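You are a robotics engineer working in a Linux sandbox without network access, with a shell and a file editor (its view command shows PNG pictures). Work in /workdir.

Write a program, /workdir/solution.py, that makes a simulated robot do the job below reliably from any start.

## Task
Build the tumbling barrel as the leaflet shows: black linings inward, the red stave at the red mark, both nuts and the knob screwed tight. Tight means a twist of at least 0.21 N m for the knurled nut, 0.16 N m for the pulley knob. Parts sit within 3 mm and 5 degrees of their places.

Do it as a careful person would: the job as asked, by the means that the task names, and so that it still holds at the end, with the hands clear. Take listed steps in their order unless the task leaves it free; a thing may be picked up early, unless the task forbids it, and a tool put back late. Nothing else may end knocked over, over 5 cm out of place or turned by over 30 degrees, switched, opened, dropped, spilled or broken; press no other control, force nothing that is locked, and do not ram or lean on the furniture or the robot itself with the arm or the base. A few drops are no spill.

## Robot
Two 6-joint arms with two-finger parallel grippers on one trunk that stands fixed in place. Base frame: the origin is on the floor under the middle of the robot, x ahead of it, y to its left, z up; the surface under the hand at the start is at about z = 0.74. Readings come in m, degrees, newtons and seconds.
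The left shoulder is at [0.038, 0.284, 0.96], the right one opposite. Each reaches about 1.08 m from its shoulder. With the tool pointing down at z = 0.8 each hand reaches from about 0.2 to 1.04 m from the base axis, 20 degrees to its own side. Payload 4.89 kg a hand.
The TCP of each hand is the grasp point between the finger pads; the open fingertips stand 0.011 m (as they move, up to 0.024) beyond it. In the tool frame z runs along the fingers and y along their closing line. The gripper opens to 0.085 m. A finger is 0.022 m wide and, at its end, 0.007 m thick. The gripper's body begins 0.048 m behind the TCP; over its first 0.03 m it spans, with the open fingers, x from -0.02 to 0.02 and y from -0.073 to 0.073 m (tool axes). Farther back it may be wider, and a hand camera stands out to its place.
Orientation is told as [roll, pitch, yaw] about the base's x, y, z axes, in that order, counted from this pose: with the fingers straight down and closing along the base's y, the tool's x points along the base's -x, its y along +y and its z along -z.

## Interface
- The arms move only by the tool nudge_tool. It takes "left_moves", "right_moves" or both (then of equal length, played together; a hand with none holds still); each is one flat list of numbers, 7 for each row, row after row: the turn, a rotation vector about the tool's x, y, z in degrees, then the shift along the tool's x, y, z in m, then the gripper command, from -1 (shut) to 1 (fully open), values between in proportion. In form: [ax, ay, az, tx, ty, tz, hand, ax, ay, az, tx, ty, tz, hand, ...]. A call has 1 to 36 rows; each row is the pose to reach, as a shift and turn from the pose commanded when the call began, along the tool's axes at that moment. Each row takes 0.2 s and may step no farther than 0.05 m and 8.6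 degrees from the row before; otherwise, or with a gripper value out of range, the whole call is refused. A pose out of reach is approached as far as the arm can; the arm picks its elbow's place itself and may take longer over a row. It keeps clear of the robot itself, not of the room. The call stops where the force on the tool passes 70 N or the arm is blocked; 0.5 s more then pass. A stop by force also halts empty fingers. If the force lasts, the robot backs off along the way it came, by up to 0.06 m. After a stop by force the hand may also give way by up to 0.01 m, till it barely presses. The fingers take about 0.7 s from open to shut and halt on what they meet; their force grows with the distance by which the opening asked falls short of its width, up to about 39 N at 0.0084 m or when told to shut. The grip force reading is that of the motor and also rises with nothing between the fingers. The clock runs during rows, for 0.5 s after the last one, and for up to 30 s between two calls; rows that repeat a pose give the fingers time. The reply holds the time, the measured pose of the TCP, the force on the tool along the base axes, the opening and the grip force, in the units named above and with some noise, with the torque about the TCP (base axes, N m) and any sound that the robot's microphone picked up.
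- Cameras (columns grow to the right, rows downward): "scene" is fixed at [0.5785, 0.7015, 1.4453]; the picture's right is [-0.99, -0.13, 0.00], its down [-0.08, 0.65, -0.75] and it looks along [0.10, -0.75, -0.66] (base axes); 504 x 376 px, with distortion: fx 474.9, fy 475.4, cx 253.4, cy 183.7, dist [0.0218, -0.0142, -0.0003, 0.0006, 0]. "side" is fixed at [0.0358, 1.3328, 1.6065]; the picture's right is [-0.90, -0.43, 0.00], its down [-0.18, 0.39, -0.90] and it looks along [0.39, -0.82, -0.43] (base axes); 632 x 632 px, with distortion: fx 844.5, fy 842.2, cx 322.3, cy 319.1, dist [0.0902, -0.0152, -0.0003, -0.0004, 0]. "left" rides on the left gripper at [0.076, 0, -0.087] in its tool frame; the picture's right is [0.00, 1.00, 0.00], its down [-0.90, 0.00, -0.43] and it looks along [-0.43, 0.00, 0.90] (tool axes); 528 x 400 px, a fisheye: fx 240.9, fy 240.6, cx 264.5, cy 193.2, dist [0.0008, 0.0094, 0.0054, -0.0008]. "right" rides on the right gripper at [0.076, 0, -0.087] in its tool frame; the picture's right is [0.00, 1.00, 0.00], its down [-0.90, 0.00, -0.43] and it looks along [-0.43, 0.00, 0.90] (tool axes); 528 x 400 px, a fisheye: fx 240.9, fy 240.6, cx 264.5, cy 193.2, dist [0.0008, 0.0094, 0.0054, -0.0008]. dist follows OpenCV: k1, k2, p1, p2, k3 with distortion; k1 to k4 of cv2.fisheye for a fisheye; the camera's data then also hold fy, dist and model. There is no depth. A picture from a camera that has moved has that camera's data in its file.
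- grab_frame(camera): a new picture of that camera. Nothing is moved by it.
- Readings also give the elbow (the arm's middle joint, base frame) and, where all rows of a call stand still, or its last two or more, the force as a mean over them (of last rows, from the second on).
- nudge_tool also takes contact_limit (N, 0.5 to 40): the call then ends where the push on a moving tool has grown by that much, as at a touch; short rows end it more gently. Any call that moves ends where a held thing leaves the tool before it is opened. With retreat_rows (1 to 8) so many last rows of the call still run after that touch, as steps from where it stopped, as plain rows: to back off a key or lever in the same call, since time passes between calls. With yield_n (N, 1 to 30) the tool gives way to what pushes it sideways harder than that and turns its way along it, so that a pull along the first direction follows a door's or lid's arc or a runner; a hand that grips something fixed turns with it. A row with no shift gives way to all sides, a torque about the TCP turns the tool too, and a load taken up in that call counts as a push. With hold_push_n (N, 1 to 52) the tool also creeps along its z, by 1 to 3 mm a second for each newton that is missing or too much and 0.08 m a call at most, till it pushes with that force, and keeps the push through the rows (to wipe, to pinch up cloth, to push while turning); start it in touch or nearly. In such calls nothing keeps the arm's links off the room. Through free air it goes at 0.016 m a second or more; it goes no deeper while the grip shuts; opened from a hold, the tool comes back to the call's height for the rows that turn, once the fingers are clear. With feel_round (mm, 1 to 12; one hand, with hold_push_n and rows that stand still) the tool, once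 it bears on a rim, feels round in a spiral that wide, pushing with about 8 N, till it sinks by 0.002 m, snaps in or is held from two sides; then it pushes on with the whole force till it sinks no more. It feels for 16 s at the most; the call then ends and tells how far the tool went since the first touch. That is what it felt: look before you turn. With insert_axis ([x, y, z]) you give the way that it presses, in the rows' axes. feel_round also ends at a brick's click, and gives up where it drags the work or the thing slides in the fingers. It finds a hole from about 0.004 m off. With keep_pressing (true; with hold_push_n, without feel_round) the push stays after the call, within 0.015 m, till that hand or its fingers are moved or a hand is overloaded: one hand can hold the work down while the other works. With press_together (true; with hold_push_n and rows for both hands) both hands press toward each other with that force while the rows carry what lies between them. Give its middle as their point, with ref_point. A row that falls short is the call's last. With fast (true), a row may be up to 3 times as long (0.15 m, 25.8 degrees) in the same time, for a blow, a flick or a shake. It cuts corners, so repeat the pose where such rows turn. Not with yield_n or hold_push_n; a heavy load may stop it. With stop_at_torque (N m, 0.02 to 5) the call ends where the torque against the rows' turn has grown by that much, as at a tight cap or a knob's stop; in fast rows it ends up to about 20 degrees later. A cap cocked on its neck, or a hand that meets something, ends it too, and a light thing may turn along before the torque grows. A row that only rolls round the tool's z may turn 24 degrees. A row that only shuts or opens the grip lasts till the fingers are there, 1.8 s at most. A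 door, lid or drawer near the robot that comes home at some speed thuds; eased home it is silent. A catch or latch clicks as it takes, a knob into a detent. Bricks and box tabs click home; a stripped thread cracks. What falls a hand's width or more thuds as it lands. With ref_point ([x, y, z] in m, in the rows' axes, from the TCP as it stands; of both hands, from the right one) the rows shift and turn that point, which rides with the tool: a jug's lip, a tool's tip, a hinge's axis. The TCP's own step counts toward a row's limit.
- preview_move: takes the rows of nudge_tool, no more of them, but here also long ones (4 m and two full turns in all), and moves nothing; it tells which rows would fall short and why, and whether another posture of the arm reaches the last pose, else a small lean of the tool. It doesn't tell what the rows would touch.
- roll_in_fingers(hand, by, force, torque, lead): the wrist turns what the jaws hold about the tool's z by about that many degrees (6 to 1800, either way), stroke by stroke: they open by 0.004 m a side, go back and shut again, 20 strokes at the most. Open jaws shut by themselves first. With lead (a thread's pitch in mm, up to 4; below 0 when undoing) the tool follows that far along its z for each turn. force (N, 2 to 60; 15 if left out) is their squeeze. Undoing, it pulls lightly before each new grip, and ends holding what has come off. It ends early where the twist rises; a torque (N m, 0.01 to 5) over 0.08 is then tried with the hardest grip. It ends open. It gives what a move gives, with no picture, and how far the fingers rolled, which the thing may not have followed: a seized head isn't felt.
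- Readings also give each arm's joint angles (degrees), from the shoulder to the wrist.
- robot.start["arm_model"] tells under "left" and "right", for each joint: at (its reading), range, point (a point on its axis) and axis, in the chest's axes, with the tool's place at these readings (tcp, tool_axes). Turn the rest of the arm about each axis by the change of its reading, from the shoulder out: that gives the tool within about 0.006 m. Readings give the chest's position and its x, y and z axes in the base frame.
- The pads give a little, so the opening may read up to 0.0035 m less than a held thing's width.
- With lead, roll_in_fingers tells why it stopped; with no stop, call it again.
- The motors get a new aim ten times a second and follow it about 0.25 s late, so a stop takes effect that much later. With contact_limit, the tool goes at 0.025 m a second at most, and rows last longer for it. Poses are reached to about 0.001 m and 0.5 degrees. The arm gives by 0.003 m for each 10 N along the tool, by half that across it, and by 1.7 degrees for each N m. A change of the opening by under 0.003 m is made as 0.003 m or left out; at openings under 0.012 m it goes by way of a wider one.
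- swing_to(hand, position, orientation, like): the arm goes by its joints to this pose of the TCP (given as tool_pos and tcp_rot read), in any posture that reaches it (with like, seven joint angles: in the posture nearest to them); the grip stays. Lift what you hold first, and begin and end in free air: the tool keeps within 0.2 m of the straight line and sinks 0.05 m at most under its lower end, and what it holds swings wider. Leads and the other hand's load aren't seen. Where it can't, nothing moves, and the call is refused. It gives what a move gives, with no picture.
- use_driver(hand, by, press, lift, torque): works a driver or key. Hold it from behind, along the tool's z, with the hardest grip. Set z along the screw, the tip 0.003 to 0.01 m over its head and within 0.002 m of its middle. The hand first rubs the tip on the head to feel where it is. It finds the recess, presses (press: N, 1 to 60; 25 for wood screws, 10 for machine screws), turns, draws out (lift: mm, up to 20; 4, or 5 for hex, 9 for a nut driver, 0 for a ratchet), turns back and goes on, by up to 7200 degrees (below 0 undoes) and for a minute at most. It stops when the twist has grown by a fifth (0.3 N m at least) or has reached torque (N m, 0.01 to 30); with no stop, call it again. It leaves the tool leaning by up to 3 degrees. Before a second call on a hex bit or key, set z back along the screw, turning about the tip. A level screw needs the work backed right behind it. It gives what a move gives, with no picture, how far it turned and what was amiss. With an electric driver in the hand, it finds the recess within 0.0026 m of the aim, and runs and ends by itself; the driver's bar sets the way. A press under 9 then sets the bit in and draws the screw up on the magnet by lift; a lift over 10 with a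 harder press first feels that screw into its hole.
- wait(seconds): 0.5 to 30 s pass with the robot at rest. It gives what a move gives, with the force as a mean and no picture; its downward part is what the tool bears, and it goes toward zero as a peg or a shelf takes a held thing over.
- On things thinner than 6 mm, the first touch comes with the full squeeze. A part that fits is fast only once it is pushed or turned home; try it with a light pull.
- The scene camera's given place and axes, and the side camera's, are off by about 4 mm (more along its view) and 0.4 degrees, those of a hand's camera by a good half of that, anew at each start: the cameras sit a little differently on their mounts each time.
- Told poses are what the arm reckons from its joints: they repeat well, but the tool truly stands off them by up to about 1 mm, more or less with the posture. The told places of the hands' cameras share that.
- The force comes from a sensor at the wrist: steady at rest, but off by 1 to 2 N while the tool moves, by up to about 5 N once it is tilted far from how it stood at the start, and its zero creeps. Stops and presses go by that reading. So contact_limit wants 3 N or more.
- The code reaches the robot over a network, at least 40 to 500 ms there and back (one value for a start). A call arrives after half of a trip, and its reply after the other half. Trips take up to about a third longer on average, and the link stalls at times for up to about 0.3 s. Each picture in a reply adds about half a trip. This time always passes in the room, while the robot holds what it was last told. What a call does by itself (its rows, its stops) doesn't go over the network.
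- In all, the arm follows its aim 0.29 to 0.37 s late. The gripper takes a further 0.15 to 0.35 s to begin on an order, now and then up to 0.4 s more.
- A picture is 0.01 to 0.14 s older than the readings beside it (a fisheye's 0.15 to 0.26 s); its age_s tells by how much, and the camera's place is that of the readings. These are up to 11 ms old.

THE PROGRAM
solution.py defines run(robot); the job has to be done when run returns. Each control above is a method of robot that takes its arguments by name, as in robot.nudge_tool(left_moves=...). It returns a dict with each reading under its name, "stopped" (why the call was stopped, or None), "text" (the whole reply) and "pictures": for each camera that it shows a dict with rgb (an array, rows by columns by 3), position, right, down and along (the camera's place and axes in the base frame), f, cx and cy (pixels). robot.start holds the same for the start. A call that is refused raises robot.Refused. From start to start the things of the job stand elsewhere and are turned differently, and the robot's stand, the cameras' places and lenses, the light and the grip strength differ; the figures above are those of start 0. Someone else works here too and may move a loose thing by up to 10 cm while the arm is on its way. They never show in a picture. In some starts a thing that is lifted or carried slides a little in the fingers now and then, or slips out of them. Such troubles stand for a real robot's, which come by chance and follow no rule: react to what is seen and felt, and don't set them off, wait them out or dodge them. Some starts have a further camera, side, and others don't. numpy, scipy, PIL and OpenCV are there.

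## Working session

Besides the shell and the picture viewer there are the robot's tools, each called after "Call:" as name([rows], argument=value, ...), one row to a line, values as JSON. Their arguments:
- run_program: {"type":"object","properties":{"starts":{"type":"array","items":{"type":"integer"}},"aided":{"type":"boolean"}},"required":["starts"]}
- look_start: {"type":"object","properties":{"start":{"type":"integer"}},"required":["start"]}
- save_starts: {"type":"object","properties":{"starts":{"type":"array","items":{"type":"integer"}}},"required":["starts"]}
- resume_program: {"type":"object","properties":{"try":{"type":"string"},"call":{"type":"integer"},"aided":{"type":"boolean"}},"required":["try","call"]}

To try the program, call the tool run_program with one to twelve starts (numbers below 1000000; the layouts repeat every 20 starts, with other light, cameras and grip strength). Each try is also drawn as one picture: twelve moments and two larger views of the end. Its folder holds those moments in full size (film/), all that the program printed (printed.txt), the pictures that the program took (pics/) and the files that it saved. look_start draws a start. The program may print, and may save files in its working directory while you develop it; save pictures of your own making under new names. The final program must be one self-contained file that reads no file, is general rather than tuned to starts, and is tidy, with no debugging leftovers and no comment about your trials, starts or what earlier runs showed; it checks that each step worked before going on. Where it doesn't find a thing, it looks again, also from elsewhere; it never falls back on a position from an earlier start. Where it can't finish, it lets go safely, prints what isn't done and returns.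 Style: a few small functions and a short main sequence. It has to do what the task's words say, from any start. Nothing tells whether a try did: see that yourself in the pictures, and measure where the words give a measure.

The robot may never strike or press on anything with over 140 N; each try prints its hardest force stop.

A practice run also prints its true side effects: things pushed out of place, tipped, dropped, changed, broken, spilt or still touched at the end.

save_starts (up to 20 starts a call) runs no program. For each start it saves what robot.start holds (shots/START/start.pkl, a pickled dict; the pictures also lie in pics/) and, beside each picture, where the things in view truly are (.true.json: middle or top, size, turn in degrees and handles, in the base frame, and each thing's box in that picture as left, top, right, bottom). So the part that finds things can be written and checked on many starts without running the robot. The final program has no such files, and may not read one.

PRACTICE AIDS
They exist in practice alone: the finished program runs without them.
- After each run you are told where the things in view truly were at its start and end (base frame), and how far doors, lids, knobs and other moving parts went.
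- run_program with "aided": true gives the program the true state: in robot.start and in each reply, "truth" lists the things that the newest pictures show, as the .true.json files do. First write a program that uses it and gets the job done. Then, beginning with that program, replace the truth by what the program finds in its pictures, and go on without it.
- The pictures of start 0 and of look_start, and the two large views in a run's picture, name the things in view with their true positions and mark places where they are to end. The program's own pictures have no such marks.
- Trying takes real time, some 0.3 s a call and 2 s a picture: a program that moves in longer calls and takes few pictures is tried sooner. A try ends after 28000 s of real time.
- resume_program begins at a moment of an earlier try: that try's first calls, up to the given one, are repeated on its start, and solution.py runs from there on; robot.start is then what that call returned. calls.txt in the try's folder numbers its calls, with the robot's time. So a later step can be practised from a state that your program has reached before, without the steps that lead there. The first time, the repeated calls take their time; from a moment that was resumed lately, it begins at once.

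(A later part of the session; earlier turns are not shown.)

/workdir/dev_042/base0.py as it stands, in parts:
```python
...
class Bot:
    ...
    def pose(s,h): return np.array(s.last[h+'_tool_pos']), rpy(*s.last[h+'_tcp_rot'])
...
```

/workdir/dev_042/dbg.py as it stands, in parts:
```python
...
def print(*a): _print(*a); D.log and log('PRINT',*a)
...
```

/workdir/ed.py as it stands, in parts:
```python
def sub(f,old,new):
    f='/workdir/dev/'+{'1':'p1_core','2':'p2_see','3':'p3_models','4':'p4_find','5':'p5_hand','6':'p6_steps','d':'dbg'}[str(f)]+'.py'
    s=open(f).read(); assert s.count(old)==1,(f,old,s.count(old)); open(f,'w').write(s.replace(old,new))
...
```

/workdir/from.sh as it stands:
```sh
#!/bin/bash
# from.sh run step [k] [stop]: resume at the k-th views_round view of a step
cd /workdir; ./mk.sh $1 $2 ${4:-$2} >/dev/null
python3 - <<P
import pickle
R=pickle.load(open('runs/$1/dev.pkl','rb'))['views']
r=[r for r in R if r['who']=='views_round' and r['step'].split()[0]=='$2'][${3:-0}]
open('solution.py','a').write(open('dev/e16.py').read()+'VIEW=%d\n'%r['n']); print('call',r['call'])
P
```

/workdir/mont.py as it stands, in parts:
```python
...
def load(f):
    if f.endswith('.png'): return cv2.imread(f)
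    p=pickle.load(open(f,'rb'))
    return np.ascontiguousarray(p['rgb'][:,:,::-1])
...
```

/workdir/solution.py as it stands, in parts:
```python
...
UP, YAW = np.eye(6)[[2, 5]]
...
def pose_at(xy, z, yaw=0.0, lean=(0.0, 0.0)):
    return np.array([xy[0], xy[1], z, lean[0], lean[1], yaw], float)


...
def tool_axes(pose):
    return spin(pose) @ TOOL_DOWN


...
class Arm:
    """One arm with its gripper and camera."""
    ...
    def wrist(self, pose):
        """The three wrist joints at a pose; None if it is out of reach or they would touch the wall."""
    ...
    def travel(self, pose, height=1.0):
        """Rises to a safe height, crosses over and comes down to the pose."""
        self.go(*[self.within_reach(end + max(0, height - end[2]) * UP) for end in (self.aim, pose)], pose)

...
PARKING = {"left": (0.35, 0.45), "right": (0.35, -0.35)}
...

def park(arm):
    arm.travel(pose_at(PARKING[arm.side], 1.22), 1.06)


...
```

```bash
cd /workdir; cat dev/p6_steps.py; cat dev/dbg.py; cat ed.py
```

```text
# ---------------------------------------------------------------- the steps

def bring_foot_near(left, right, bench):
    """Slides the foot to where both hands can work over it, if it stands too far away."""
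    def reach(places):
        return np.maximum(apart(places, left.base), apart(places, right.base))

    measure_barrel(right, bench, calibrate=True)
    while reach(bench.foot) > 0.795:
        steps = np.arange(-0.2, 0.2, 0.005)
        goals = bench.foot[:3] + np.stack(np.meshgrid(steps, steps, [0.0]), -1).reshape(-1, 3)
        goals = goals[(reach(goals) < 0.785) & (goals[:, 0] > bench.front + 0.105)]
        ways = np.linspace(bench.foot[:3], goals, 6)[1:]
        large = [block for block in bench.blocks(bench.foot) if block.radius > 0.09 or any(block.half)]
        room = np.min([gap_to(block, ways) for block in large], (0, 1)) - 0.1
        crowd = sum(apart(ways, pose).min(0) < 0.15 for part, pose in bench.loose if part is not PLATE)
        best = np.argmax(10 * np.minimum(room, 0.03) - apart(goals, bench.foot) - 0.03 * crowd)
        in_the_way = [item for item in bench.loose if item[0] is not PLATE and apart(ways[:, best], item[1]).min() < 0.15]
        for part, pose in in_the_way:
            pick_up(right, bench, part, pose)
            set_aside(right, bench, [Block(pose_at(place, TABLE), 0.1, 0.1) for place in ways[:, best]])
        if in_the_way:
            measure_barrel(right, bench)
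        slide_foot(right, bench, goals[best])
        measure_barrel(right, bench, calibrate=True)


def slide_foot(arm, bench, goal):
    """Slides the foot over the table, with one finger in its groove and one on its rim."""
    grips = [compose(bench.foot, pose_at(0.085 * heading(angle), 0.0465, angle + side))
             for angle in (-112.5, -67.5, 67.5, 112.5) for side in (-90, 90)]
    shift = pose_at(goal[:2] - bench.foot[:2], 0)
    ahead = [grip for grip in grips if (grip - bench.foot) @ shift > 0]
    grip, room = best_of(arm, bench, ahead, 0.037, bench.foot)
    arm.opening = 0.037
    arm.travel(grip + 0.03 * UP)
    if barrel_has_moved(bench, look(arm)) or arm.feel(grip, step=0.004, limit=8) or abs(arm.grip(0) - 0.0305) > 0.003:
        raise Trouble("the fingers missed the foot's rim")
    arm.go(grip + shift, step=0.01)
    bench.foot = bench.foot + shift
    let_go(arm, 0.0065)


def set_post(arm, bench, kind, seat):
    """Moves a bar or stave from the holder to its seat. A stave comes in from outside, between its neighbours."""
    (draw_post if bench.stray is None else retake_post)(arm, bench, seat)
    # The way in leans away from the nearer rod.
    way_in = bench.foot[5] + seat[5] + 180 + 11 * np.sign(seat[0] * seat[1])
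    outside = pose_at((0.045 if kind is STAVE else 0.02) * heading(way_in), 0)
    over = (FOOT_TOP - GROOVE_FLOOR + 0.008) * UP
    goal = compose(tool_for(arm, bench, seat), arm.load[1])
    if barrel_has_moved(bench, carry_post(arm, bench, goal + over + outside), 0.0027):
        raise Trouble("the barrel is no longer where it was")
    target = tool_at(arm, goal)
    if arm.feel(target + over + outside, target + over, step=0.005):
        raise Trouble(f"something is in the way of the {kind.name}")
    arm.settle()
    press_home(arm, target, 0.008)
    bench.built.append((kind, seat))
    bench.stray = None
    let_go(arm, 0.01)


def put_on(arm, bench, part, seat):
    """Fetches a part and lowers it over the rods or the shaft. A nut or knob is run down most of its thread."""
    mouth = SHAFT_TOP if part is PULLEY or part is KNOB else ROD_TOP
    thread = THREAD * (part is NUT or part is KNOB)
    if part is PLATE:
        measure_barrel(arm, bench)
    elif bench.attempt:
        bench.read_on_top(measure_barrel(arm, bench), part, seat[2] + thread)
    for _ in range(3):
        fetch(arm, bench, part)
        target = line_up(arm, bench, seat, 1.0, 150 * (thread > 0))
        over = target + (mouth + 0.006 - seat[2]) * UP
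        arm.go(over)
        arm.settle()
        press_home(arm, target + thread * UP, 0.003 if thread else 0.0045)
        if arm.pose[2] > target[2] + thread - 0.0025 or not thread:
            break
        # A nut that is upside down slides past the start of the thread.
        arm.go(over, step=0.005)
        turn_on_rim(arm, bench)
    else:
        raise Trouble(f"the {part.name} finds no thread")
    arm.load = None
    bench.wanted.remove(part)
    bench.built.append((part, seat))
    if thread:
        run_down(arm, part)
    let_go(arm)


def screw_home(arm, bench, part, seat, twist, beyond):
    """Takes hold of a nut or knob on its thread and tightens it."""
    for _ in range(2):
        grasp = grasp_at(part, compose(bench.foot, seat), 0, 0)
        grasp[5] = arm.swing(grasp) + 155
        arm.opening = part.width + 0.014
        arm.travel(arm.within_reach(grasp + 0.08 * UP), 0.99)
        if not barrel_has_moved(bench, look(arm)):
            break
        measure_barrel(arm, bench)
    arm.go(grasp + 0.03 * UP)
    arm.settle()
    if arm.feel(grasp, step=0.005, limit=8) or abs(arm.grip(0) - part.width) > 0.003:
        raise Trouble(f"the fingers missed the {part.name}")
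    tighten(arm, part, twist, beyond)
    let_go(arm)


def turn_to_posts(left, right, bench):
    park(right)
    left.opening = 0.085
    measure_barrel(left, bench, calibrate=True)
    measure_rack(left, bench)
    read_staves(left, bench)


def plan(left, right, bench):
    """The job as a list of steps: what each is called, the arm that does it, the seat that it fills and the call."""
    def fit_part(part, seat):
        return f"the {part.name}", right, seat, lambda: put_on(right, bench, part, seat)

    def fit_post(kind, seat):
        return f"a {kind.name}", left, seat, lambda: set_post(left, bench, kind, seat)

    def turn_tight(part, seat, twist, beyond=0):
        return f"tightening the {part.name}", right, None, lambda: screw_home(right, bench, part, seat, twist, beyond)

    rods = (-ROD_SPAN, ROD_SPAN)
    nuts, knob = [pose_at((x, 0), NUT_SEAT) for x in rods], pose_at((0, 0), KNOB_SEAT)
    return [
        ("finding the parts", right, None, lambda: survey(left, right, bench)),
        ("bringing the foot within reach", right, None, lambda: bring_foot_near(left, right, bench)),
        ("finding the staves", left, None, lambda: turn_to_posts(left, right, bench)),
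        *[fit_post(BAR, pose_at((x, 0), GROOVE_FLOOR, 90)) for x in (-SOCKET_SPAN, SOCKET_SPAN)],
        *[fit_post(STAVE, pose_at(STAVE_RING * heading(a), GROOVE_FLOOR, a + 180)) for a in MARK + 45 * np.arange(8)],
        ("clearing the left hand", left, None, lambda: park(left)),
        fit_part(PLATE, pose_at((0, 0), PLATE_SEAT)),
        *[fit_part(SPACER, pose_at((x, 0), SPACER_SEAT)) for x in rods],
        *[fit_part(NUT, seat) for seat in nuts],
        # By turns, since a nut that is tight on one side alone tips the top plate.
        *[turn_tight(NUT, seat, 0.11) for seat in nuts],
        *[turn_tight(NUT, seat, 0.245, 60) for seat in nuts + nuts[:1]],
        fit_part(PULLEY, pose_at((0, 0), PULLEY_SEAT)),
        fit_part(KNOB, knob),
        *[turn_tight(KNOB, knob, 0.2, 30)] * 2,
        ("clearing the right hand", right, None, lambda: park(right))]


def get_clear(arm, bench):
    """Lifts the hand clear after a step that went wrong, and puts aside anything that it still holds."""
    load, arm.load = arm.load, None
    arm.play([arm.aim] * 3)
    if load is not None:
        bench.last_held = compose(arm.pose, load[1])
        arm.load = load if abs(arm.width - load[0].width) < 0.004 else None
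    if arm.load is None and arm.opening < arm.width + 0.003 and arm.width > 0.003:
        arm.grip(arm.width + 0.012)
    arm.play(arm.rows_to(arm.within_reach(arm.aim + 0.03 * UP), step=0.01))
    if arm.load is not None:
        set_aside(arm, bench)
    arm.go(arm.within_reach(arm.aim + (1.05 - arm.aim[2]) * UP))


def recover(arm, bench):
    """Gets the hand clear and looks at things anew."""
    get_clear(arm, bench)
    arm.opening = 0.085
    measure_barrel(arm, bench)
    if arm.side == "right":
        look_over(arm, bench)
    elif bench.stock:
        measure_rack(arm, bench)


def carry_out(step, bench):
    """Does a step, trying again where it goes wrong. Returns whether it is done."""
    name, arm, seat, action = step
    for bench.attempt in range(10):
        try:
            if bench.attempt and bench.foot is not None:
                recover(arm, bench)
            if not bench.has(seat):
                action()
            return True
        except (Trouble, ValueError, arm.robot.Refused) as trouble:
            print(f"Trouble with {name}: {trouble}.")
    return False


def give_up(arm, bench):
    """Puts down what the hand holds and takes it out of the way."""
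    for action in (lambda: get_clear(arm, bench), lambda: park(arm)):
        try:
            action()
        except (Trouble, arm.robot.Refused) as trouble:
            print(f"Trouble with clearing the hand: {trouble}.")


def run(robot):
    left, right, bench = Arm(robot, "left"), Arm(robot, "right"), Bench()
    steps = plan(left, right, bench)
    for index, step in enumerate(steps):
        if not carry_out(step, bench):
            give_up(step[1], bench)
            print(f"Not done: {', '.join(name for name, *_ in steps[index:])}.")
            return
    print("The barrel is built.")


# ---- development only
import pickle, time, sys, io, traceback
np.set_printoptions(suppress=True,precision=4,linewidth=170)
KINDS={k.name:k for k in (FOOT,PLATE,RACK,SPACER,NUT,PULLEY,KNOB,STAVE,BAR)}
class D: log=None; views=[]; calls=0; t=0; truth=None; bench=None; step=''; states={}; arms=None
def mm(p): return '[%.1f %.1f %.1f|%.1f %.1f %.1f]'%(*(np.asarray(p[:3])*1000),*p[3:6])
def log(*a): D.log.write('%d %.0f '%(D.calls,D.t)+' '.join(map(str,a))+'\n'); D.log.flush()
def freeze(x):
    if isinstance(x,(Part,Post)): return ('KIND',x.name)
    if isinstance(x,(list,tuple)): return type(x)(freeze(y) for y in x)
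    if isinstance(x,dict): return {k:freeze(v) for k,v in x.items()}
    return x.copy() if isinstance(x,np.ndarray) else x
def thaw(x):
    if isinstance(x,tuple) and len(x)==2 and isinstance(x[0],str) and x[0]=='KIND': return KINDS[x[1]]
    if isinstance(x,(list,tuple)): return type(x)(thaw(y) for y in x)
    if isinstance(x,dict): return {k:thaw(v) for k,v in x.items()}
    return x
class Spy:
    def __init__(s,r): s.r=r; s.start=r.start; s.Refused=r.Refused
    def __getattr__(s,n):
        f=getattr(s.r,n)
        def g(**k):
            r=D.last=f(**k); D.calls+=1; D.t=r.get('t',D.t)
            if 'truth' in r and n=='grab_frame': T=r['truth']; D.truth=T['things'] if isinstance(T,dict) else T
            if r.get('stopped') and 'changed by as much' not in r['stopped'] and 'torque grew' not in r['stopped']: log('   STOP',r['stopped'][:110],*([r[a+k] for a in ('left','right') for k in ('_tool_pos','_tcp_rot','_joint angles','_ft_force')] if 'limit at' in r['stopped'] or 'block' in r['stopped'] else []))
            snd={k:v for k,v in r.items() if 'sound' in k or 'hear' in k}
            for line in r.get('text','').split('\n'):
                if any(w in line for w in ('sound','hear','thud','click','crack')): log('   SOUND',line[:150])
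            return r
        return g
_look=look
def look(arm):
    v=_look(arm); who=sys._getframe(1).f_code.co_name; b=D.bench
    lens={k:x for k,x in v.lens.items() if k!='rgb'}
    D.views.append(dict(n=len(D.views),call=D.calls,t=D.t,who=who,step=D.step,side=arm.side,pose=arm.pose,width=arm.width,err=arm.camera_error,tint=arm.tint,lens=lens,
        png=cv2.imencode('.png',v.lens['rgb'])[1].tobytes(),load=freeze(arm.load),truth=D.truth,bench=freeze({k:x for k,x in b.__dict__.items() if k not in('ever_bare','to_tall')})))
    s=''
    if arm.load is not None and D.truth:
        kind,held=arm.load; h={'top plate':.072,'knob':.02}.get(kind.name,kind.height)
        c=to_world(compose(arm.pose,held),[0,0,h/2]); key={'pulley':'belt'}.get(kind.name,kind.name)
        T=[t for t in D.truth if key in t['name'] and 'holder' not in t['name']]
        if T:
            t=min(T,key=lambda t:np.linalg.norm(t['centre']-c)); s='held truth off %s tilt %s'%((((t['centre']-c)@spin(arm.pose))*1000).round(1),t['tilt'])
    log(' look',len(D.views)-1,who,mm(arm.pose),s); return v
_fit=fit
def fit(views,model,pose,*a,**k):
    p,m=_fit(views,model,pose,*a,**k); who=sys._getframe(1).f_code.co_name
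    if who!='<genexpr>': log('  fit',who,'m%.2f'%m,'d',mm(p-pose),'' if not k.get('calibrate') else 'cam '+mm(views[0].arm.camera_error)+' at '+mm(p))
    return p,m
_search=search
def search(views,model,pose,*a,**k):
    p,m=_search(views,model,pose,*a,**k); log('  search',sys._getframe(1).f_code.co_name,'m%.2f'%m,'d',mm(p-pose),'at',mm(p)); return p,m
_feel=Arm.feel
def feel(s,*a,**k):
    pose=a[-1]; r=_feel(s,*a,**k); log('  feel',sys._getframe(1).f_code.co_name,mm(s.pose-pose),'F',s.force,'w',s.width); return r
Arm.feel=feel
_play=Arm.play
def play(s,poses,**k):
    r=_play(s,poses,**k); who=sys._getframe(1).f_code.co_name
    if who=='roll_down': log('   turn yaw %.0f z %.1f T %.2f%s F'%(s.pose[5],s.pose[2]*1000,s.twist,'!' if r else ''),s.force,s.width)
    if who=='grip' and s.opening==0: log('  grip',s.width,'F',s.force,D.last[s.side+'_gripper_force'])
    return r
Arm.play=play
def traced(name):
    f=globals()[name]
    def g(*a,**k):
        try: r=f(*a,**k)
        except Trouble as e: log('  TROUBLE in',name,e); raise
        log('  '+name,'->',mm(r) if isinstance(r,np.ndarray) and len(r)==6 else r); return r
    globals()[name]=g
for _n in ('find_post','top_grasp','pick_fallen','draw_clear','set_aside','plan_grasp','free_spot','slide_foot','recover','read_staves'): traced(_n)
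_find_flat=find_flat
def find_flat(*a):
    r=_find_flat(*a); log('  find_flat',r[0].name,'UPTURNED' if r[0].raised else '','%.2f'%r[2],mm(r[1])); return r
_find_lying=find_lying
def find_lying(*a):
    r=_find_lying(*a); log('  find_lying','%.2f'%r[1],mm(r[0])); return r
_read_loose=Bench.read_loose
def read_loose(s,v): _read_loose(s,v); log('  loose',*[k.name+str((p[:2]*1000).round()) for k,p in s.loose])
Bench.read_loose=read_loose
_print=print
def print(*a): _print(*a); D.log and log('PRINT',*a)
_rs=read_staves
def read_staves(arm,b): _rs(arm,b); log('  staves',[(round(s[0]*1000),round(s[1]*1000),round(s[5])) for k,s in b.stock[2:]])
_carry=carry_out
def carry_out(step,bench):
    i=D.index=D.index+1
    if i<RESUME[1]: return True
    if i>STOP_AFTER: raise KeyboardInterrupt
    D.bench=bench; D.step='%d %s'%(i,step[0]); log('STEP',D.step)
    D.states[i]=freeze(dict(calls=D.calls,bench=bench.__dict__,arms=[{k:v for k,v in a.__dict__.items() if k!='robot'} for a in D.arms]))
    return _carry(step,bench)
_plan=plan
def plan(left,right,bench):
    D.arms=left,right; steps=_plan(left,right,bench)
    if RESUME[0]:
        st=thaw(pickle.load(open('/workdir/runs/%s/dev.pkl'%RESUME[0],'rb'))['states'][RESUME[1]]); D.calls=st['calls']
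        bench.__dict__.update(st['bench'])
        for a,d in zip(D.arms,st['arms']): a.__dict__.update(d)
    return steps
_run=run
def run(robot):
    D.log=open('log.txt','w'); D.views=[]; D.states={}; D.calls=0; D.index=-1; D.truth=None
    try: _run(Spy(robot))
    except KeyboardInterrupt: print('dev stop')
    except Exception: print(traceback.format_exc()[-900:])
    finally: pickle.dump(dict(views=D.views,states=D.states),open('dev.pkl','wb')); print('calls',D.calls,'t',D.t,'views',len(D.views))
def sub(f,old,new):
    f='/workdir/dev/'+{'1':'p1_core','2':'p2_see','3':'p3_models','4':'p4_find','5':'p5_hand','6':'p6_steps','d':'dbg'}[str(f)]+'.py'
    s=open(f).read(); assert s.count(old)==1,(f,old,s.count(old)); open(f,'w').write(s.replace(old,new))
def cut(f,a,b,new):
    f='/workdir/dev/'+{'1':'p1_core','2':'p2_see','3':'p3_models','4':'p4_find','5':'p5_hand','6':'p6_steps','d':'dbg'}[str(f)]+'.py'
    s=open(f).read(); i=s.index(a); j=s.index(b,i) if b else len(s); open(f,'w').write(s[:i]+new+s[j:])
```

```bash
cd /workdir; ls runs | tail -20; ls runs/049_start29; cat runs/049_start29/printed.txt | cut -c1-250; tail -30 runs/049_start29/log.txt | cut -c1-250; tail -22 runs/049_start29/calls.txt | cut -c1-300
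```

```text
041_start7
042_start26
042_start27
042_start28
042_start29
042_start30
042_start31
042_start32
042_start33
042_start34
042_start35
042_start36
042_start37
043_start29
044_start29
045_start29
046_start29
047_start29
048_start29
049_start29
calls.txt
dev.pkl
film
film.png
log.txt
pics
printed.txt
solution.py
A w 0.0528 tilt 1 > [0, 0, 0, 0] [0, 0, 0, 0] 
Trouble with a stave: the left arm fell short of [   0.531   -0.237    0.806   38.971  -22.5   -120.   ].
Trouble with a stave: the left arm fell short of [   0.527   -0.209    1.03    35.271  -20.123 -112.307].
Trouble with a stave: the left arm fell short of [   0.517   -0.179    1.034   35.178  -20.086 -112.301].
A w 0.0524 tilt 180 > [180, 180, 180, 180] [1, 1, 1, 1] 
B w 0.0553 tilt 1 > [0, 0, 0, 0] [1, 1, 1, 1] 
C w 0.0528 tilt 180 > [100, 98, 98, 98] [-57, -57, -57, -57]  0.0528 0.0560
BC w 0.0528 tilt 0 > [90, 90, 90, 90] [47, 47, 47, 47]  0.0512 0.0560
Trouble with a stave: the left arm fell short of [   0.511   -0.214    0.806   22.5    -38.971 -150.   ].
Trouble with a stave: the left arm fell short of [   0.524   -0.205    1.03    15.815  -27.923 -118.227].
Trouble with a stave: the left arm fell short of [   0.514   -0.174    1.04    15.815  -27.923 -118.227].
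Trouble with a stave: the left arm fell short of [   0.503   -0.144    1.04    15.815  -27.923 -118.227].
Trouble with a stave: the left arm fell short of [   0.492   -0.113    1.04    15.815  -27.923 -118.227].
Trouble with a stave: the left arm fell short of [   0.482   -0.083    1.04    15.815  -27.923 -118.227].
Trouble with a stave: the left arm fell short of [   0.471   -0.051    1.04    15.815  -27.923 -118.227].
Trouble with clearing the hand: the left arm fell short of [   0.461   -0.021    1.04    15.815  -27.923 -118.227].
Trouble with clearing the hand: the left arm fell short of [0.35 0.45 1.22 0.   0.   0.  ].
Not done: a stave, a stave, clearing the left hand, the top plate, the spacer, the spacer, the nut, the nut, tightening the nut, tightening the nut, tightening the nut, tightening the nut, tightening the nut, the pulley, the knob, tightening the knob
calls 764 t 1656.9 views 4
704 1537   set_aside -> None
709 1552   feel close_on [-0.1 0.3 -0.4|0.4 -0.1 0.3] F [-0.5  3.   2.8] w 0.0724
710 1554   grip 0.0528 F [-1.1  2.7  2.8] 28.3
711 1556   pick_fallen -> None
715 1571   feel set_aside [0.8 0.4 6.2|-0.1 -0.1 -0.2] F [-0.9  2.8  3.1] w 0.0528
725 1582 PRINT BC w 0.0528 tilt 0 > [90, 90, 90, 90] [47, 47, 47, 47]  0.0512 0.0560
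725 1582   set_aside -> None
730 1593   feel close_on [-0.8 0.2 -0.1|-0.2 0.2 0.3] F [-1.6  1.6  2. ] w 0.072
731 1595   grip 0.0528 F [-1.6  1.7  1.9] 27.6
732 1597   pick_fallen -> None
737 1612   feel set_aside [0.4 -0.2 6.2|0.1 0.3 -0.0] F [-1.8  1.5  2.4] w 0.0528
739 1616   set_aside -> None
742 1626   TROUBLE in pick_fallen the left arm fell short of [   0.511   -0.214    0.806   22.5    -38.971 -150.   ]
742 1626 PRINT Trouble with a stave: the left arm fell short of [   0.511   -0.214    0.806   22.5    -38.971 -150.   ].
745 1630   TROUBLE in recover the left arm fell short of [   0.524   -0.205    1.03    15.815  -27.923 -118.227]
745 1630 PRINT Trouble with a stave: the left arm fell short of [   0.524   -0.205    1.03    15.815  -27.923 -118.227].
748 1634   TROUBLE in recover the left arm fell short of [   0.514   -0.174    1.04    15.815  -27.923 -118.227]
748 1634 PRINT Trouble with a stave: the left arm fell short of [   0.514   -0.174    1.04    15.815  -27.923 -118.227].
751 1639   TROUBLE in recover the left arm fell short of [   0.503   -0.144    1.04    15.815  -27.923 -118.227]
751 1639 PRINT Trouble with a stave: the left arm fell short of [   0.503   -0.144    1.04    15.815  -27.923 -118.227].
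754 1643   TROUBLE in recover the left arm fell short of [   0.492   -0.113    1.04    15.815  -27.923 -118.227]
754 1643 PRINT Trouble with a stave: the left arm fell short of [   0.492   -0.113    1.04    15.815  -27.923 -118.227].
757 1647   TROUBLE in recover the left arm fell short of [   0.482   -0.083    1.04    15.815  -27.923 -118.227]
757 1647 PRINT Trouble with a stave: the left arm fell short of [   0.482   -0.083    1.04    15.815  -27.923 -118.227].
760 1651   TROUBLE in recover the left arm fell short of [   0.471   -0.051    1.04    15.815  -27.923 -118.227]
760 1651 PRINT Trouble with a stave: the left arm fell short of [   0.471   -0.051    1.04    15.815  -27.923 -118.227].
763 1656 PRINT Trouble with clearing the hand: the left arm fell short of [   0.461   -0.021    1.04    15.815  -27.923 -118.227].
764 1657 PRINT Trouble with clearing the hand: the left arm fell short of [0.35 0.45 1.22 0.   0.   0.  ].
764 1657 PRINT Not done: a stave, a stave, clearing the left hand, the top plate, the spacer, the spacer, the nut, the nut, tightening the nut, tightening the nut, tightening the nut, tightening the nut, tightening the nut, the pulley, the knob, tigh
764 1657 PRINT calls 764 t 1656.9 views 4
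743 1627.2 s nudge_tool
744 1628.9 s nudge_tool
745 1630.4 s nudge_tool
746 1632.0 s nudge_tool
747 1633.3 s nudge_tool
748 1634.5 s nudge_tool
749 1636.2 s nudge_tool
750 1637.5 s nudge_tool
751 1638.8 s nudge_tool
752 1640.5 s nudge_tool
753 1641.7 s nudge_tool
754 1643.0 s nudge_tool
755 1644.7 s nudge_tool
756 1645.9 s nudge_tool
757 1647.2 s nudge_tool
758 1648.9 s nudge_tool
759 1650.2 s nudge_tool
760 1651.4 s nudge_tool
761 1653.1 s nudge_tool
762 1654.4 s nudge_tool
763 1655.7 s nudge_tool
764 1656.9 s nudge_tool
```

```bash
cd /workdir; python3 -c "
import pickle,numpy as np
s=pickle.load(open('shots/0/start.pkl','rb'))
for side in ('left','right'):
    for k,v in s['arm_model'][side].items(): print(side,k,v)
"; cat dev/e16.py dev/e17.py dev/e20.py
```

```text
left at [8.96, 6.9, 0.0, 91.72, 98.63, 89.98, 8.97]
left range [[-170.0, 170.0], [-95.0, 112.0], [0.0, 0.0], [2.0, 164.0], [-66.0, 273.0], [-170.0, 170.0], [-175.0, 175.0]]
left point [[0.06, 0.42, 0.0], [0.0385, 0.2837, 0.0], [0.0385, 0.2837, 0.0], [0.1094, 0.4051, 0.4219], [0.4922, 0.3447, 0.3631], [0.4724, 0.2193, 0.3631], [0.5712, 0.2037, 0.2631]]
left axis [[0.0, 0.0, -1.0], [0.1558, 0.9878, 0.0], [0.0, 0.0, 0.0], [0.1558, 0.9878, 0.0], [-0.1558, -0.9878, 0.0], [0.9878, -0.1558, 0.0], [0.0, 0.0003, 1.0]]
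left slides [False, False, False, False, False, False, False]
left tcp [0.5712, 0.2036, 0.1211]
left tool_axes [[-1.0, -0.0001, 0.0], [-0.0001, 1.0, -0.0003], [0.0, -0.0003, -1.0]]
right at [-1.8, 2.52, 0.0, 95.38, 97.93, 90.01, -1.82]
right range [[-170.0, 170.0], [-95.0, 112.0], [0.0, 0.0], [2.0, 164.0], [-66.0, 273.0], [-170.0, 170.0], [-175.0, 175.0]]
right point [[0.06, -0.42, 0.0], [0.0643, -0.2821, 0.0], [0.0643, -0.2821, 0.0], [0.0789, -0.4136, 0.4246], [0.467, -0.4258, 0.3707], [0.471, -0.2988, 0.3707], [0.571, -0.302, 0.2707]]
right axis [[0.0, 0.0, 1.0], [0.0313, 0.9995, 0.0], [0.0, 0.0, 0.0], [0.0313, 0.9995, 0.0], [-0.0313, -0.9995, 0.0], [-0.9995, 0.0313, -0.0005], [0.0005, -0.0003, -1.0]]
right slides [False, False, False, False, False, False, False]
right tcp [0.571, -0.302, 0.1287]
right tool_axes [[-1.0, -0.0005, -0.0005], [-0.0005, 1.0, -0.0003], [0.0005, -0.0003, -1.0]]
# go on from a stored view: VIEW=n
_plan2=plan
def plan(left,right,bench):
    steps=_plan2(left,right,bench)
    r=pickle.load(open('/workdir/runs/%s/dev.pkl'%RESUME[0],'rb'))['views'][VIEW]
    bench.__dict__.update(thaw(r['bench'])); D.calls=r['call']
    a=left if r['side']=='left' else right; a.note(a.robot.start); a.opening=0.085; a.load=None; a.camera_error=r['err']
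    return steps
_fp=find_post
def find_post(views,bench,kind,near):
    p=_fp(views,bench,kind,near); c=near[:3] if p is None else to_world(p,[0,0,kind.height/2])
    T=[t for t in D.truth or [] if kind.name in t['name'] and 'holder' not in t['name']]
    if T:
        t=min(T,key=lambda t:np.linalg.norm(t['centre']-c)); print(' ',D.index,'found' if p is not None else 'NOT FOUND',kind.name,np.round(t['centre'],3),'err',((c-t['centre'])*1000).round(1),'tilt',t['tilt'],'yaw',t['yaw'])
    return p
# truth of the held post at several moments
def tell(arm,what,name='stave'):
    arm.robot.grab_frame(camera=arm.side)
    T=[t for t in D.truth or [] if name in t['name'] and 'holder' not in t['name']]
    if not T: return print(what,'unseen')
    t=min(T,key=lambda t:np.linalg.norm(t['centre']-arm.pose[:3]))
    s=''
    if arm.load is not None:
        at=compose(arm.pose,arm.load[1]); s='off %s meant lean %s'%((((t['centre']-to_world(at,[0,0,.06]))@spin(at))*1000).round(1),at[3:5].round(1))
    print('  ',what,'t %.0f'%D.t,np.round(t['centre'],4),'tilt',t['tilt'],'yaw',t.get('yaw'),'w',arm.width,s)
_let_go=let_go
def let_go(arm,spread=0.014):
    if sys._getframe(1).f_code.co_name not in('set_aside',): return _let_go(arm,spread)
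    tell(arm,'down'); arm.grip(arm.width+spread); tell(arm,'open'); arm.load=None
    arm.go(arm.within_reach(backed(arm.aim,0.05))); tell(arm,'back')
_carry2=carry
def carry(arm,bench,goal):
    tell(arm,'lifted'); _carry2(arm,bench,goal); tell(arm,'carried')
def truth(arm,near):
    arm.robot.grab_frame(camera=arm.side)
    T=[t for t in D.truth or [] if 'stave' in t['name'] and 'holder' not in t['name']]
    return min(T,key=lambda t:apart(t['centre'],near))
rng=np.random.default_rng(1)
def release(arm,mode,near):
    f=arm.force; w=arm.width; s=''
    if 'B' in mode: arm.go(arm.aim+.001*UP)
    t0=truth(arm,near)
    if 'C' in mode: arm.grip(w-.002); s+=' %.4f'%arm.width; arm.grip(w+.003); s+=' %.4f'%arm.width
    if 'E' in mode: arm.grip(w+.003); s+=' %.4f'%arm.width
    if 'C' not in mode and 'E' not in mode: arm.grip(w+.014)
    ts=[truth(arm,near) for _ in range(4)]; n=heading(t0['yaw']+90)
    if 'C' in mode or 'E' in mode: arm.grip(w+.014)
    arm.load=None; arm.go(arm.within_reach(backed(arm.aim,.05)))
    print(mode,'w',w,'tilt',t0['tilt'],'>',[t['tilt'] for t in ts],[round(1000*(np.subtract(t['centre'],t0['centre'])[:2]@n)) for t in ts],s)
def retake_post(arm,bench,seat):
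    global let_go
    park(D.arms[1]); near=np.array([.53,-.18,.74,0,0,0]); bench.tried=[]
    for mode in MODES:
      for _ in range(4):
        arm.opening=.085; arm.travel(pose_at(near,.98,arm.swing(near))); t=truth(arm,near); near=pose_at(t['centre'],TABLE)
        if abs(t['tilt']-90)>40:
            way=t['yaw']+rng.choice([-90,90]); arm.opening=0
            p=arm.easiest(pose_at(near[:2]-.035*heading(way),TABLE+.13,way),180); arm.travel(p); arm.go(p+pose_at(.04*heading(way),0),step=.005); arm.go(arm.aim+.08*UP); continue
        kind=as_fallen(STAVE,pose_at((0,0),0,0,(0,90)))[0]._replace(period=180)
        pick_fallen(arm,bench,kind,pose_at(near,TABLE,t['yaw']+90))
        up=isinstance(arm.load[0],Post)
        let_go=(lambda arm:release(arm,mode,arm.pose)) if up else _let_go
        arm.aim=arm.aim
        set_aside(arm,bench); near=bench.last_held
        if up: break
    raise KeyboardInterrupt
_let_go=let_go
_free=free_spot
def free_spot(arm,bench,radius,near,avoid=()): return np.array([.56,-.185,TABLE])
MODES=['A','B','C','BC','E']*3
```

```bash
cd /workdir; cat dev/p[0-9]_*.py > solution.py; cat >> solution.py <<'E'
def run(robot):
    s=robot.start
    for k in s:
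        if k.startswith(('left','right')): print(k,s[k])
    print(s['text'][:700])
    left,right=Arm(robot,'left'),Arm(robot,'right')
    def pv(arm,pose):
        axes=tool_axes(arm.aim)
        row=[*Rotation.from_matrix(axes.T@tool_axes(pose)).as_rotvec(degrees=True),*(axes.T@(pose[:3]-arm.aim[:3])),0.7]
        r=robot.preview_move(**{arm.side+'_moves':[float(x) for x in row]}); print('PV',r['text'][:500], [k for k in r])
    pv(left,np.array([0.511,-0.214,0.806,22.5,-38.971,-150]))
    pv(left,left.aim+.1*UP)
    print(left.wrist(left.pose)); print(right.wrist(right.pose))
E
```

```text
(no output)
```

Call:
resume_program(try="049_start29", call=742)

```text
start 29: the program ran to its end; ended at 1627 s after 2 calls; force stops 0; side effects: none; picture: runs/050_start29/film.png
truly, at the start (base frame, m): barrel foot middle [0.715, -0.054, 0.824], turned -79.0 degrees; barrel stave middle [0.566, 0.2, 0.806], turned 101.0 degrees; barrel stave middle [0.615, 0.21, 0.806], turned 101.0 degrees; barrel stave middle [0.664, 0.219, 0.806], turned 101.0 degrees; barrel stave middle [0.713, 0.229, 0.806], turned 101.0 degrees; red hatch stave middle [0.581, 0.121, 0.806], turned 101.0 degrees; barrel stave middle [0.63, 0.131, 0.806], turned 101.0 degrees; barrel stave middle [0.679, 0.141, 0.806], turned 101.0 degrees; barrel stave middle [0.728, 0.15, 0.806], turned 101.0 degrees; lifter bar middle [0.588, 0.27, 0.8], turned -79.0 degrees; lifter bar middle [0.666, 0.286, 0.8], turned -79.0 degrees; barrel top plate middle [0.728, -0.308, 0.776], turned -171.0 degrees; nylon spacer middle [0.554, -0.309, 0.744], turned -122.0 degrees; nylon spacer middle [0.493, -0.443, 0.744], turned -144.0 degrees; belt pulley middle [0.836, -0.536, 0.748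], turned 161.0 degrees; knurled nut middle [0.55, -0.367, 0.746], turned -73.0 degrees
truly, at the end (base frame, m): barrel foot middle [0.696, -0.041, 0.824], turned -79.0 degrees; barrel stave middle [0.566, 0.2, 0.806], turned 101.0 degrees; barrel stave middle [0.708, 0.021, 0.812], turned -12.0 degrees; barrel stave middle [0.749, -0.006, 0.812], turned -56.0 degrees; barrel stave middle [0.561, -0.185, 0.745], turned 120.0 degrees; red hatch stave middle [0.644, -0.076, 0.812], turned 123.0 degrees; barrel stave middle [0.732, -0.093, 0.812], turned -146.0 degrees; barrel stave middle [0.683, -0.102, 0.812], turned 169.0 degrees; barrel stave middle [0.758, -0.053, 0.812], turned -102.0 degrees; lifter bar middle [0.691, -0.012, 0.806], turned -79.0 degrees; lifter bar middle [0.702, -0.071, 0.806], turned -79.0 degrees; barrel top plate middle [0.728, -0.308, 0.776], turned -171.0 degrees; nylon spacer middle [0.554, -0.309, 0.744], turned -122.0 degrees; nylon spacer middle [0.493, -0.443, 0.744], turned -144.0 degrees; belt pulley middle [0.836, -0.536, 0.748], turned 161.0 degrees; knurled nut middle [0.55, -0.367, 0.746], turned -73.0 degrees
left_tool_pos [0.5244, -0.2048, 0.9999]
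left_tcp_rot [18.5, 26.7, -113.8]
left_ft_force [-1.1, 1.6, 2.5]
left_torque [-0.31, -0.04, -0.11]
left_grip_width 0.0724
left_gripper_force 0.2
left_joint angles [52.9, 41.0, 0.0, 61.3, 107.1, 121.8, -66.7]
left_elbow [0.223, 0.193, 1.281]
left hand out of reach, approached as far as the arm can row 14 (row 14: the arm would meet the other arm; short by 0.003 m and 7.0 degrees)
right_tool_pos [0.3497, -0.3501, 1.2198]
right_tcp_rot [0.1, 0.1, 0.0]
right_ft_force [-0.1, 0.3, 0.1]
right_torque [-0.06, 0.01, 0.0]
right_grip_width 0.0852
right_gripper_force 0.1
right_joint angles [-13.2, -28.6, 0.0, 99.4, 70.6, 90.0, -13.2]
right_elbow [-0.137, -0.3671, 1.333]
left joints allow a turn about the tool's z of [100.0, -240.0]
t: 1625.6
left_tool_pos: [0.5244, -0.2048, 0.9999]
left_tcp_rot: [18.5, 26.7, -113.8]
left_ft_force: [-1.1, 1.6, 2.5]
left_torque: [-0.31, -0.04, -0.11]
left_grip_width: 0.0724
left_gripper_force: 0.2
left_joint angles: [52.9, 41.0, 0.0, 61.3, 107.1, 121.8, -66.7]
left_elbow: [0.223, 0.193, 1.281]
left hand out of reach, approached as far as the arm can: row 14 (row 14: the arm would meet the other arm; short by 0.003 m and 7.0 degrees)
right_tool_pos: [0.3497, -0.3501, 1.2198]
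right_tcp_rot: [0.1, 0.1, 0.0]
right_ft_force: [-0.1, 0.3, 0.1]
right_torque: [-0.06, 0.01, 0.0]
right_grip_width: 0.0852
right_gripper_force: 0.1
right_joint angles: [-13.2, -28.6, 0.0, 99.4, 70.6, 90.0, -13.2]
right
PV left hand would fall short: row 1 (row 1: the arm would meet the other arm; short by 0.193 m and 34.0 degrees; another posture of the arm reaches the last pose) ['stopped', 'text', 'left hand would fall short', 'pictures']
PV left hand would fall short: row 1 (row 1: the arm would meet the other arm; short by 0.091 m and 0.0 degrees; another posture of the arm reaches the last pose) ['stopped', 'text', 'left hand would fall short', 'pictures']
[[ 0.45366562 -0.11205486  1.1966695 ]
 [ 0.3523935  -0.18869008  1.1966695 ]
 [ 0.41253029 -0.2681598   1.20492366]]
[[ 0.22376861 -0.45133747  1.46200903]
 [ 0.25276368 -0.32769166  1.46200903]
 [ 0.35012237 -0.35052237  1.46179926]]
```

```bash
cd /workdir; ls shots | tr '\n' ' '; ls shots/*/pics/*side.png | wc -l; python3 - <<'E'
import glob,cv2,numpy as np
fs=sorted(glob.glob('shots/*/pics/*side.png'))[:12]
ims=[cv2.resize(cv2.imread(f),(400,400)) for f in fs]
while len(ims)%4: ims.append(ims[0]*0)
cv2.imwrite('v/sides.png',np.vstack([np.hstack(ims[i:i+4]) for i in range(0,len(ims),4)])); print(fs)
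E
```

```text
0 1 10 11 12 13 14 15 16 17 18 19 2 3 4 5 6 7 8 9 20
['shots/0/pics/000_side.png', 'shots/1/pics/000_side.png', 'shots/10/pics/000_side.png', 'shots/11/pics/000_side.png', 'shots/12/pics/000_side.png', 'shots/13/pics/000_side.png', 'shots/14/pics/000_side.png', 'shots/15/pics/000_side.png', 'shots/16/pics/000_side.png', 'shots/17/pics/000_side.png', 'shots/18/pics/000_side.png', 'shots/19/pics/000_side.png']
```

View /workdir/v/sides.png

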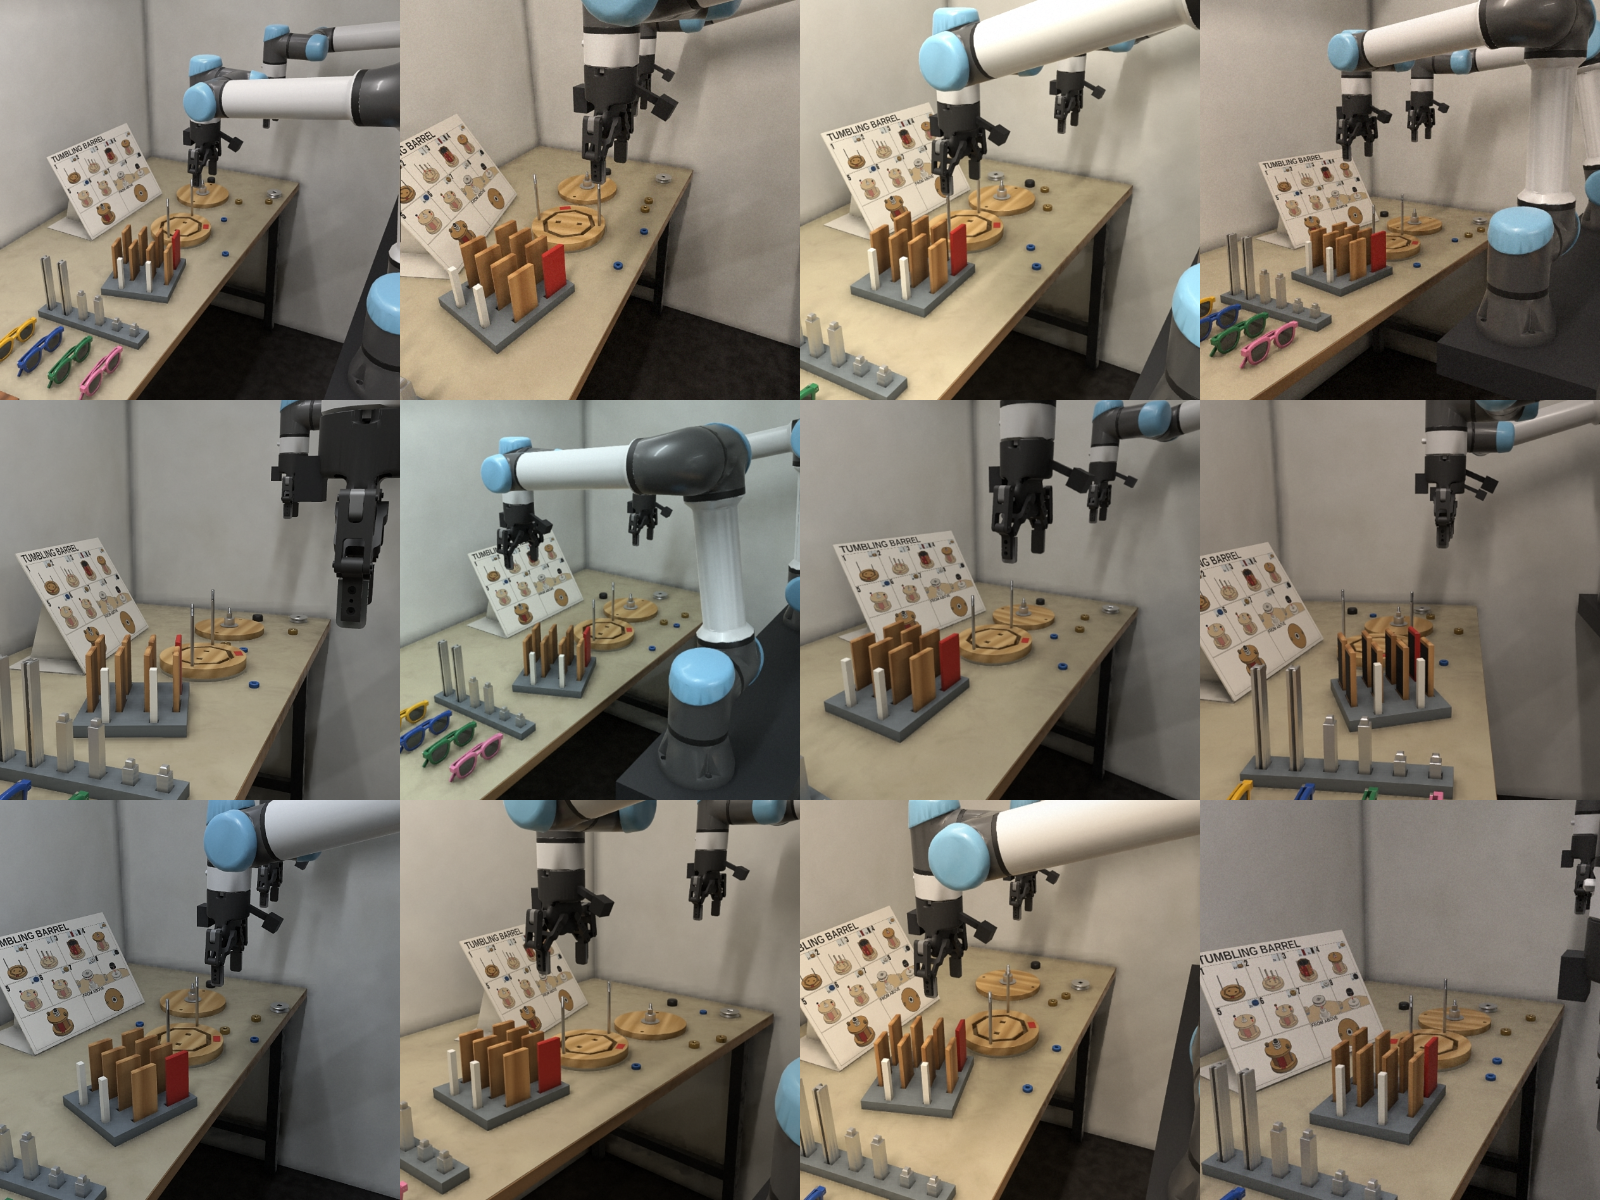

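```bash
cd /workdir; python3 - <<'E'
from ed import *
sub(4,"""def park(arm):
    arm.travel(pose_at(PARKING[arm.side], 1.22), 1.06)""",'''def park(arm):
    """Takes the hand to its own side, higher than the other arm's wrist ever comes."""
    arm.travel(pose_at(PARKING[arm.side], 1.45), 1.06)''')
E
sed -i 's/a.camera_error=r\[.err.\]$/a.camera_error=r["err"]; right.note(right.robot.start); park(right)/' dev/e16.py; cat dev/e16.py | head -8
./from.sh 043_start29 11 5; cat dev/e17.py >> solution.py
```

```text
# go on from a stored view: VIEW=n
_plan2=plan
def plan(left,right,bench):
    steps=_plan2(left,right,bench)
    r=pickle.load(open('/workdir/runs/%s/dev.pkl'%RESUME[0],'rb'))['views'][VIEW]
    bench.__dict__.update(thaw(r['bench'])); D.calls=r['call']
    a=left if r['side']=='left' else right; a.note(a.robot.start); a.opening=0.085; a.load=None; a.camera_error=r["err"]; right.note(right.robot.start); park(right)
    return steps
call 554
```

Call:
resume_program(try="043_start29", call=554, aided=true)

```text
start 29: the program ran to its end; ended at 1574 s after 157 calls; force stops 0; side effects: none; picture: runs/051_start29/film.png
truly, at the start (base frame, m): barrel foot middle [0.715, -0.054, 0.824], turned -79.0 degrees; barrel stave middle [0.566, 0.2, 0.806], turned 101.0 degrees; barrel stave middle [0.615, 0.21, 0.806], turned 101.0 degrees; barrel stave middle [0.664, 0.219, 0.806], turned 101.0 degrees; barrel stave middle [0.713, 0.229, 0.806], turned 101.0 degrees; red hatch stave middle [0.581, 0.121, 0.806], turned 101.0 degrees; barrel stave middle [0.63, 0.131, 0.806], turned 101.0 degrees; barrel stave middle [0.679, 0.141, 0.806], turned 101.0 degrees; barrel stave middle [0.728, 0.15, 0.806], turned 101.0 degrees;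 lifter bar middle [0.588, 0.27, 0.8], turned -79.0 degrees; lifter bar middle [0.666, 0.286, 0.8], turned -79.0 degrees; barrel top plate middle [0.728, -0.308, 0.776], turned -171.0 degrees; nylon spacer middle [0.554, -0.309, 0.744], turned -122.0 degrees; nylon spacer middle [0.493, -0.443, 0.744], turned -144.0 degrees; belt pulley middle [0.836, -0.536, 0.748], turned 161.0 degrees; knurled nut middle [0.55, -0.367, 0.746], turned -73.0 degrees
truly, at the end (base frame, m): barrel foot middle [0.696, -0.041, 0.824], turned -79.0 degrees; barrel stave middle [0.566, 0.2, 0.806], turned 101.0 degrees; barrel stave middle [0.708, 0.021, 0.812], turned -12.0 degrees; barrel stave middle [0.749, -0.006, 0.812], turned -56.0 degrees; barrel stave middle [0.662, 0.012, 0.812], turned 34.0 degrees; red hatch stave middle [0.644, -0.076, 0.812], turned 123.0 degrees; barrel stave middle [0.732, -0.093, 0.812], turned -146.0 degrees; barrel stave middle [0.683, -0.102, 0.812], turned 169.0 degrees; barrel stave middle [0.758, -0.053, 0.812], turned -102.0 degrees; lifter bar middle [0.691, -0.012, 0.806], turned -79.0 degrees; lifter bar middle [0.702, -0.071, 0.806], turned -79.0 degrees; barrel top plate middle [0.728, -0.308, 0.776], turned -171.0 degrees; nylon spacer middle [0.554, -0.309, 0.744], turned -122.0 degrees; nylon spacer middle [0.493, -0.443, 0.744], turned -144.0 degrees; belt pulley middle [0.836, -0.536, 0.748], turned 161.0 degrees; knurled nut middle [0.55, -0.367, 0.746], turned -73.0 degrees
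  11 found stave [ 0.526 -0.178  0.8  ] err [-0.2  0.7  0. ] tilt 180 yaw -134.0
   lifted t 1295 [ 0.526 -0.178  0.825] tilt 180 yaw -134.0 w 0.0553 off [ 1.1 -0.2  0.8] meant lean [-0.1 -0.2]
   carried t 1302 [ 0.545 -0.188  0.825] tilt 180 yaw 150.0 w 0.0553 off [1.1 0.1 0.1] meant lean [-0.2  0.2]
   down t 1308 [ 0.545 -0.188  0.8  ] tilt 180 yaw 150.0 w 0.0553 off [1.  0.  0.2] meant lean [-0.2  0.2]
   open t 1310 [ 0.545 -0.188  0.8  ] tilt 180 yaw 150.0 w 0.0696 off [1.  0.  0.2] meant lean [-0.2  0.2]
   back t 1312 [ 0.545 -0.188  0.8  ] tilt 180 yaw 150.0 w 0.0696 
  11 found stave [ 0.545 -0.188  0.8  ] err [0.2 1.  0.1] tilt 180 yaw 150.0
   lifted t 1375 [ 0.545 -0.187  0.825] tilt 180 yaw 150.0 w 0.0553 off [ -0.1  -0.4 -54.9] meant lean [ 77.7 -44.7]
   carried t 1389 [0.531 0.015 0.77 ] tilt 90 yaw -45.0 w 0.0553 off [ -0.5  -0.4 -56. ] meant lean [ 0.2 -0.1]
   down t 1397 [0.531 0.015 0.753] tilt 90 yaw -45.0 w 0.0553 off [ -0.9  -0.2 -55.8] meant lean [ 0.2 -0.1]
   open t 1400 [0.531 0.015 0.745] tilt 90 yaw -45.0 w 0.0699 off [ -1.   -0.3 -63.7] meant lean [ 0.2 -0.1]
   back t 1402 [0.531 0.015 0.745] tilt 90 yaw -45.0 w 0.0699 
  11 found stave [0.531 0.015 0.745] err [-0.5  0.2  0. ] tilt 90 yaw -45.0
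   lifted t 1457 [0.531 0.015 0.769] tilt 90 yaw -45.0 w 0.0528 off [ 0.7 -0.7  0.2] meant lean [-63.2  64.1]
   carried t 1467 [ 0.549 -0.186  0.825] tilt 0 yaw -135.0 w 0.0528 off [-0.2 -0.1  0.4] meant lean [0.  0.1]
   down t 1473 [ 0.55  -0.187  0.8  ] tilt 0 yaw -135.0 w 0.0524 off [ 0.6 -0.1  0.3] meant lean [0.1 0.1]
   open t 1476 [ 0.549 -0.187  0.8  ] tilt 0 yaw -135.0 w 0.0664 off [-0.1 -0.8  0.3] meant lean [0.1 0.1]
   back t 1478 [ 0.549 -0.187  0.8  ] tilt 0 yaw -135.0 w 0.0664 
  11 found stave [ 0.549 -0.187  0.8  ] err [-0.1  0.9  0. ] tilt 0 yaw -135.0
dev stop
calls 711 t 1573.3 views 23
```

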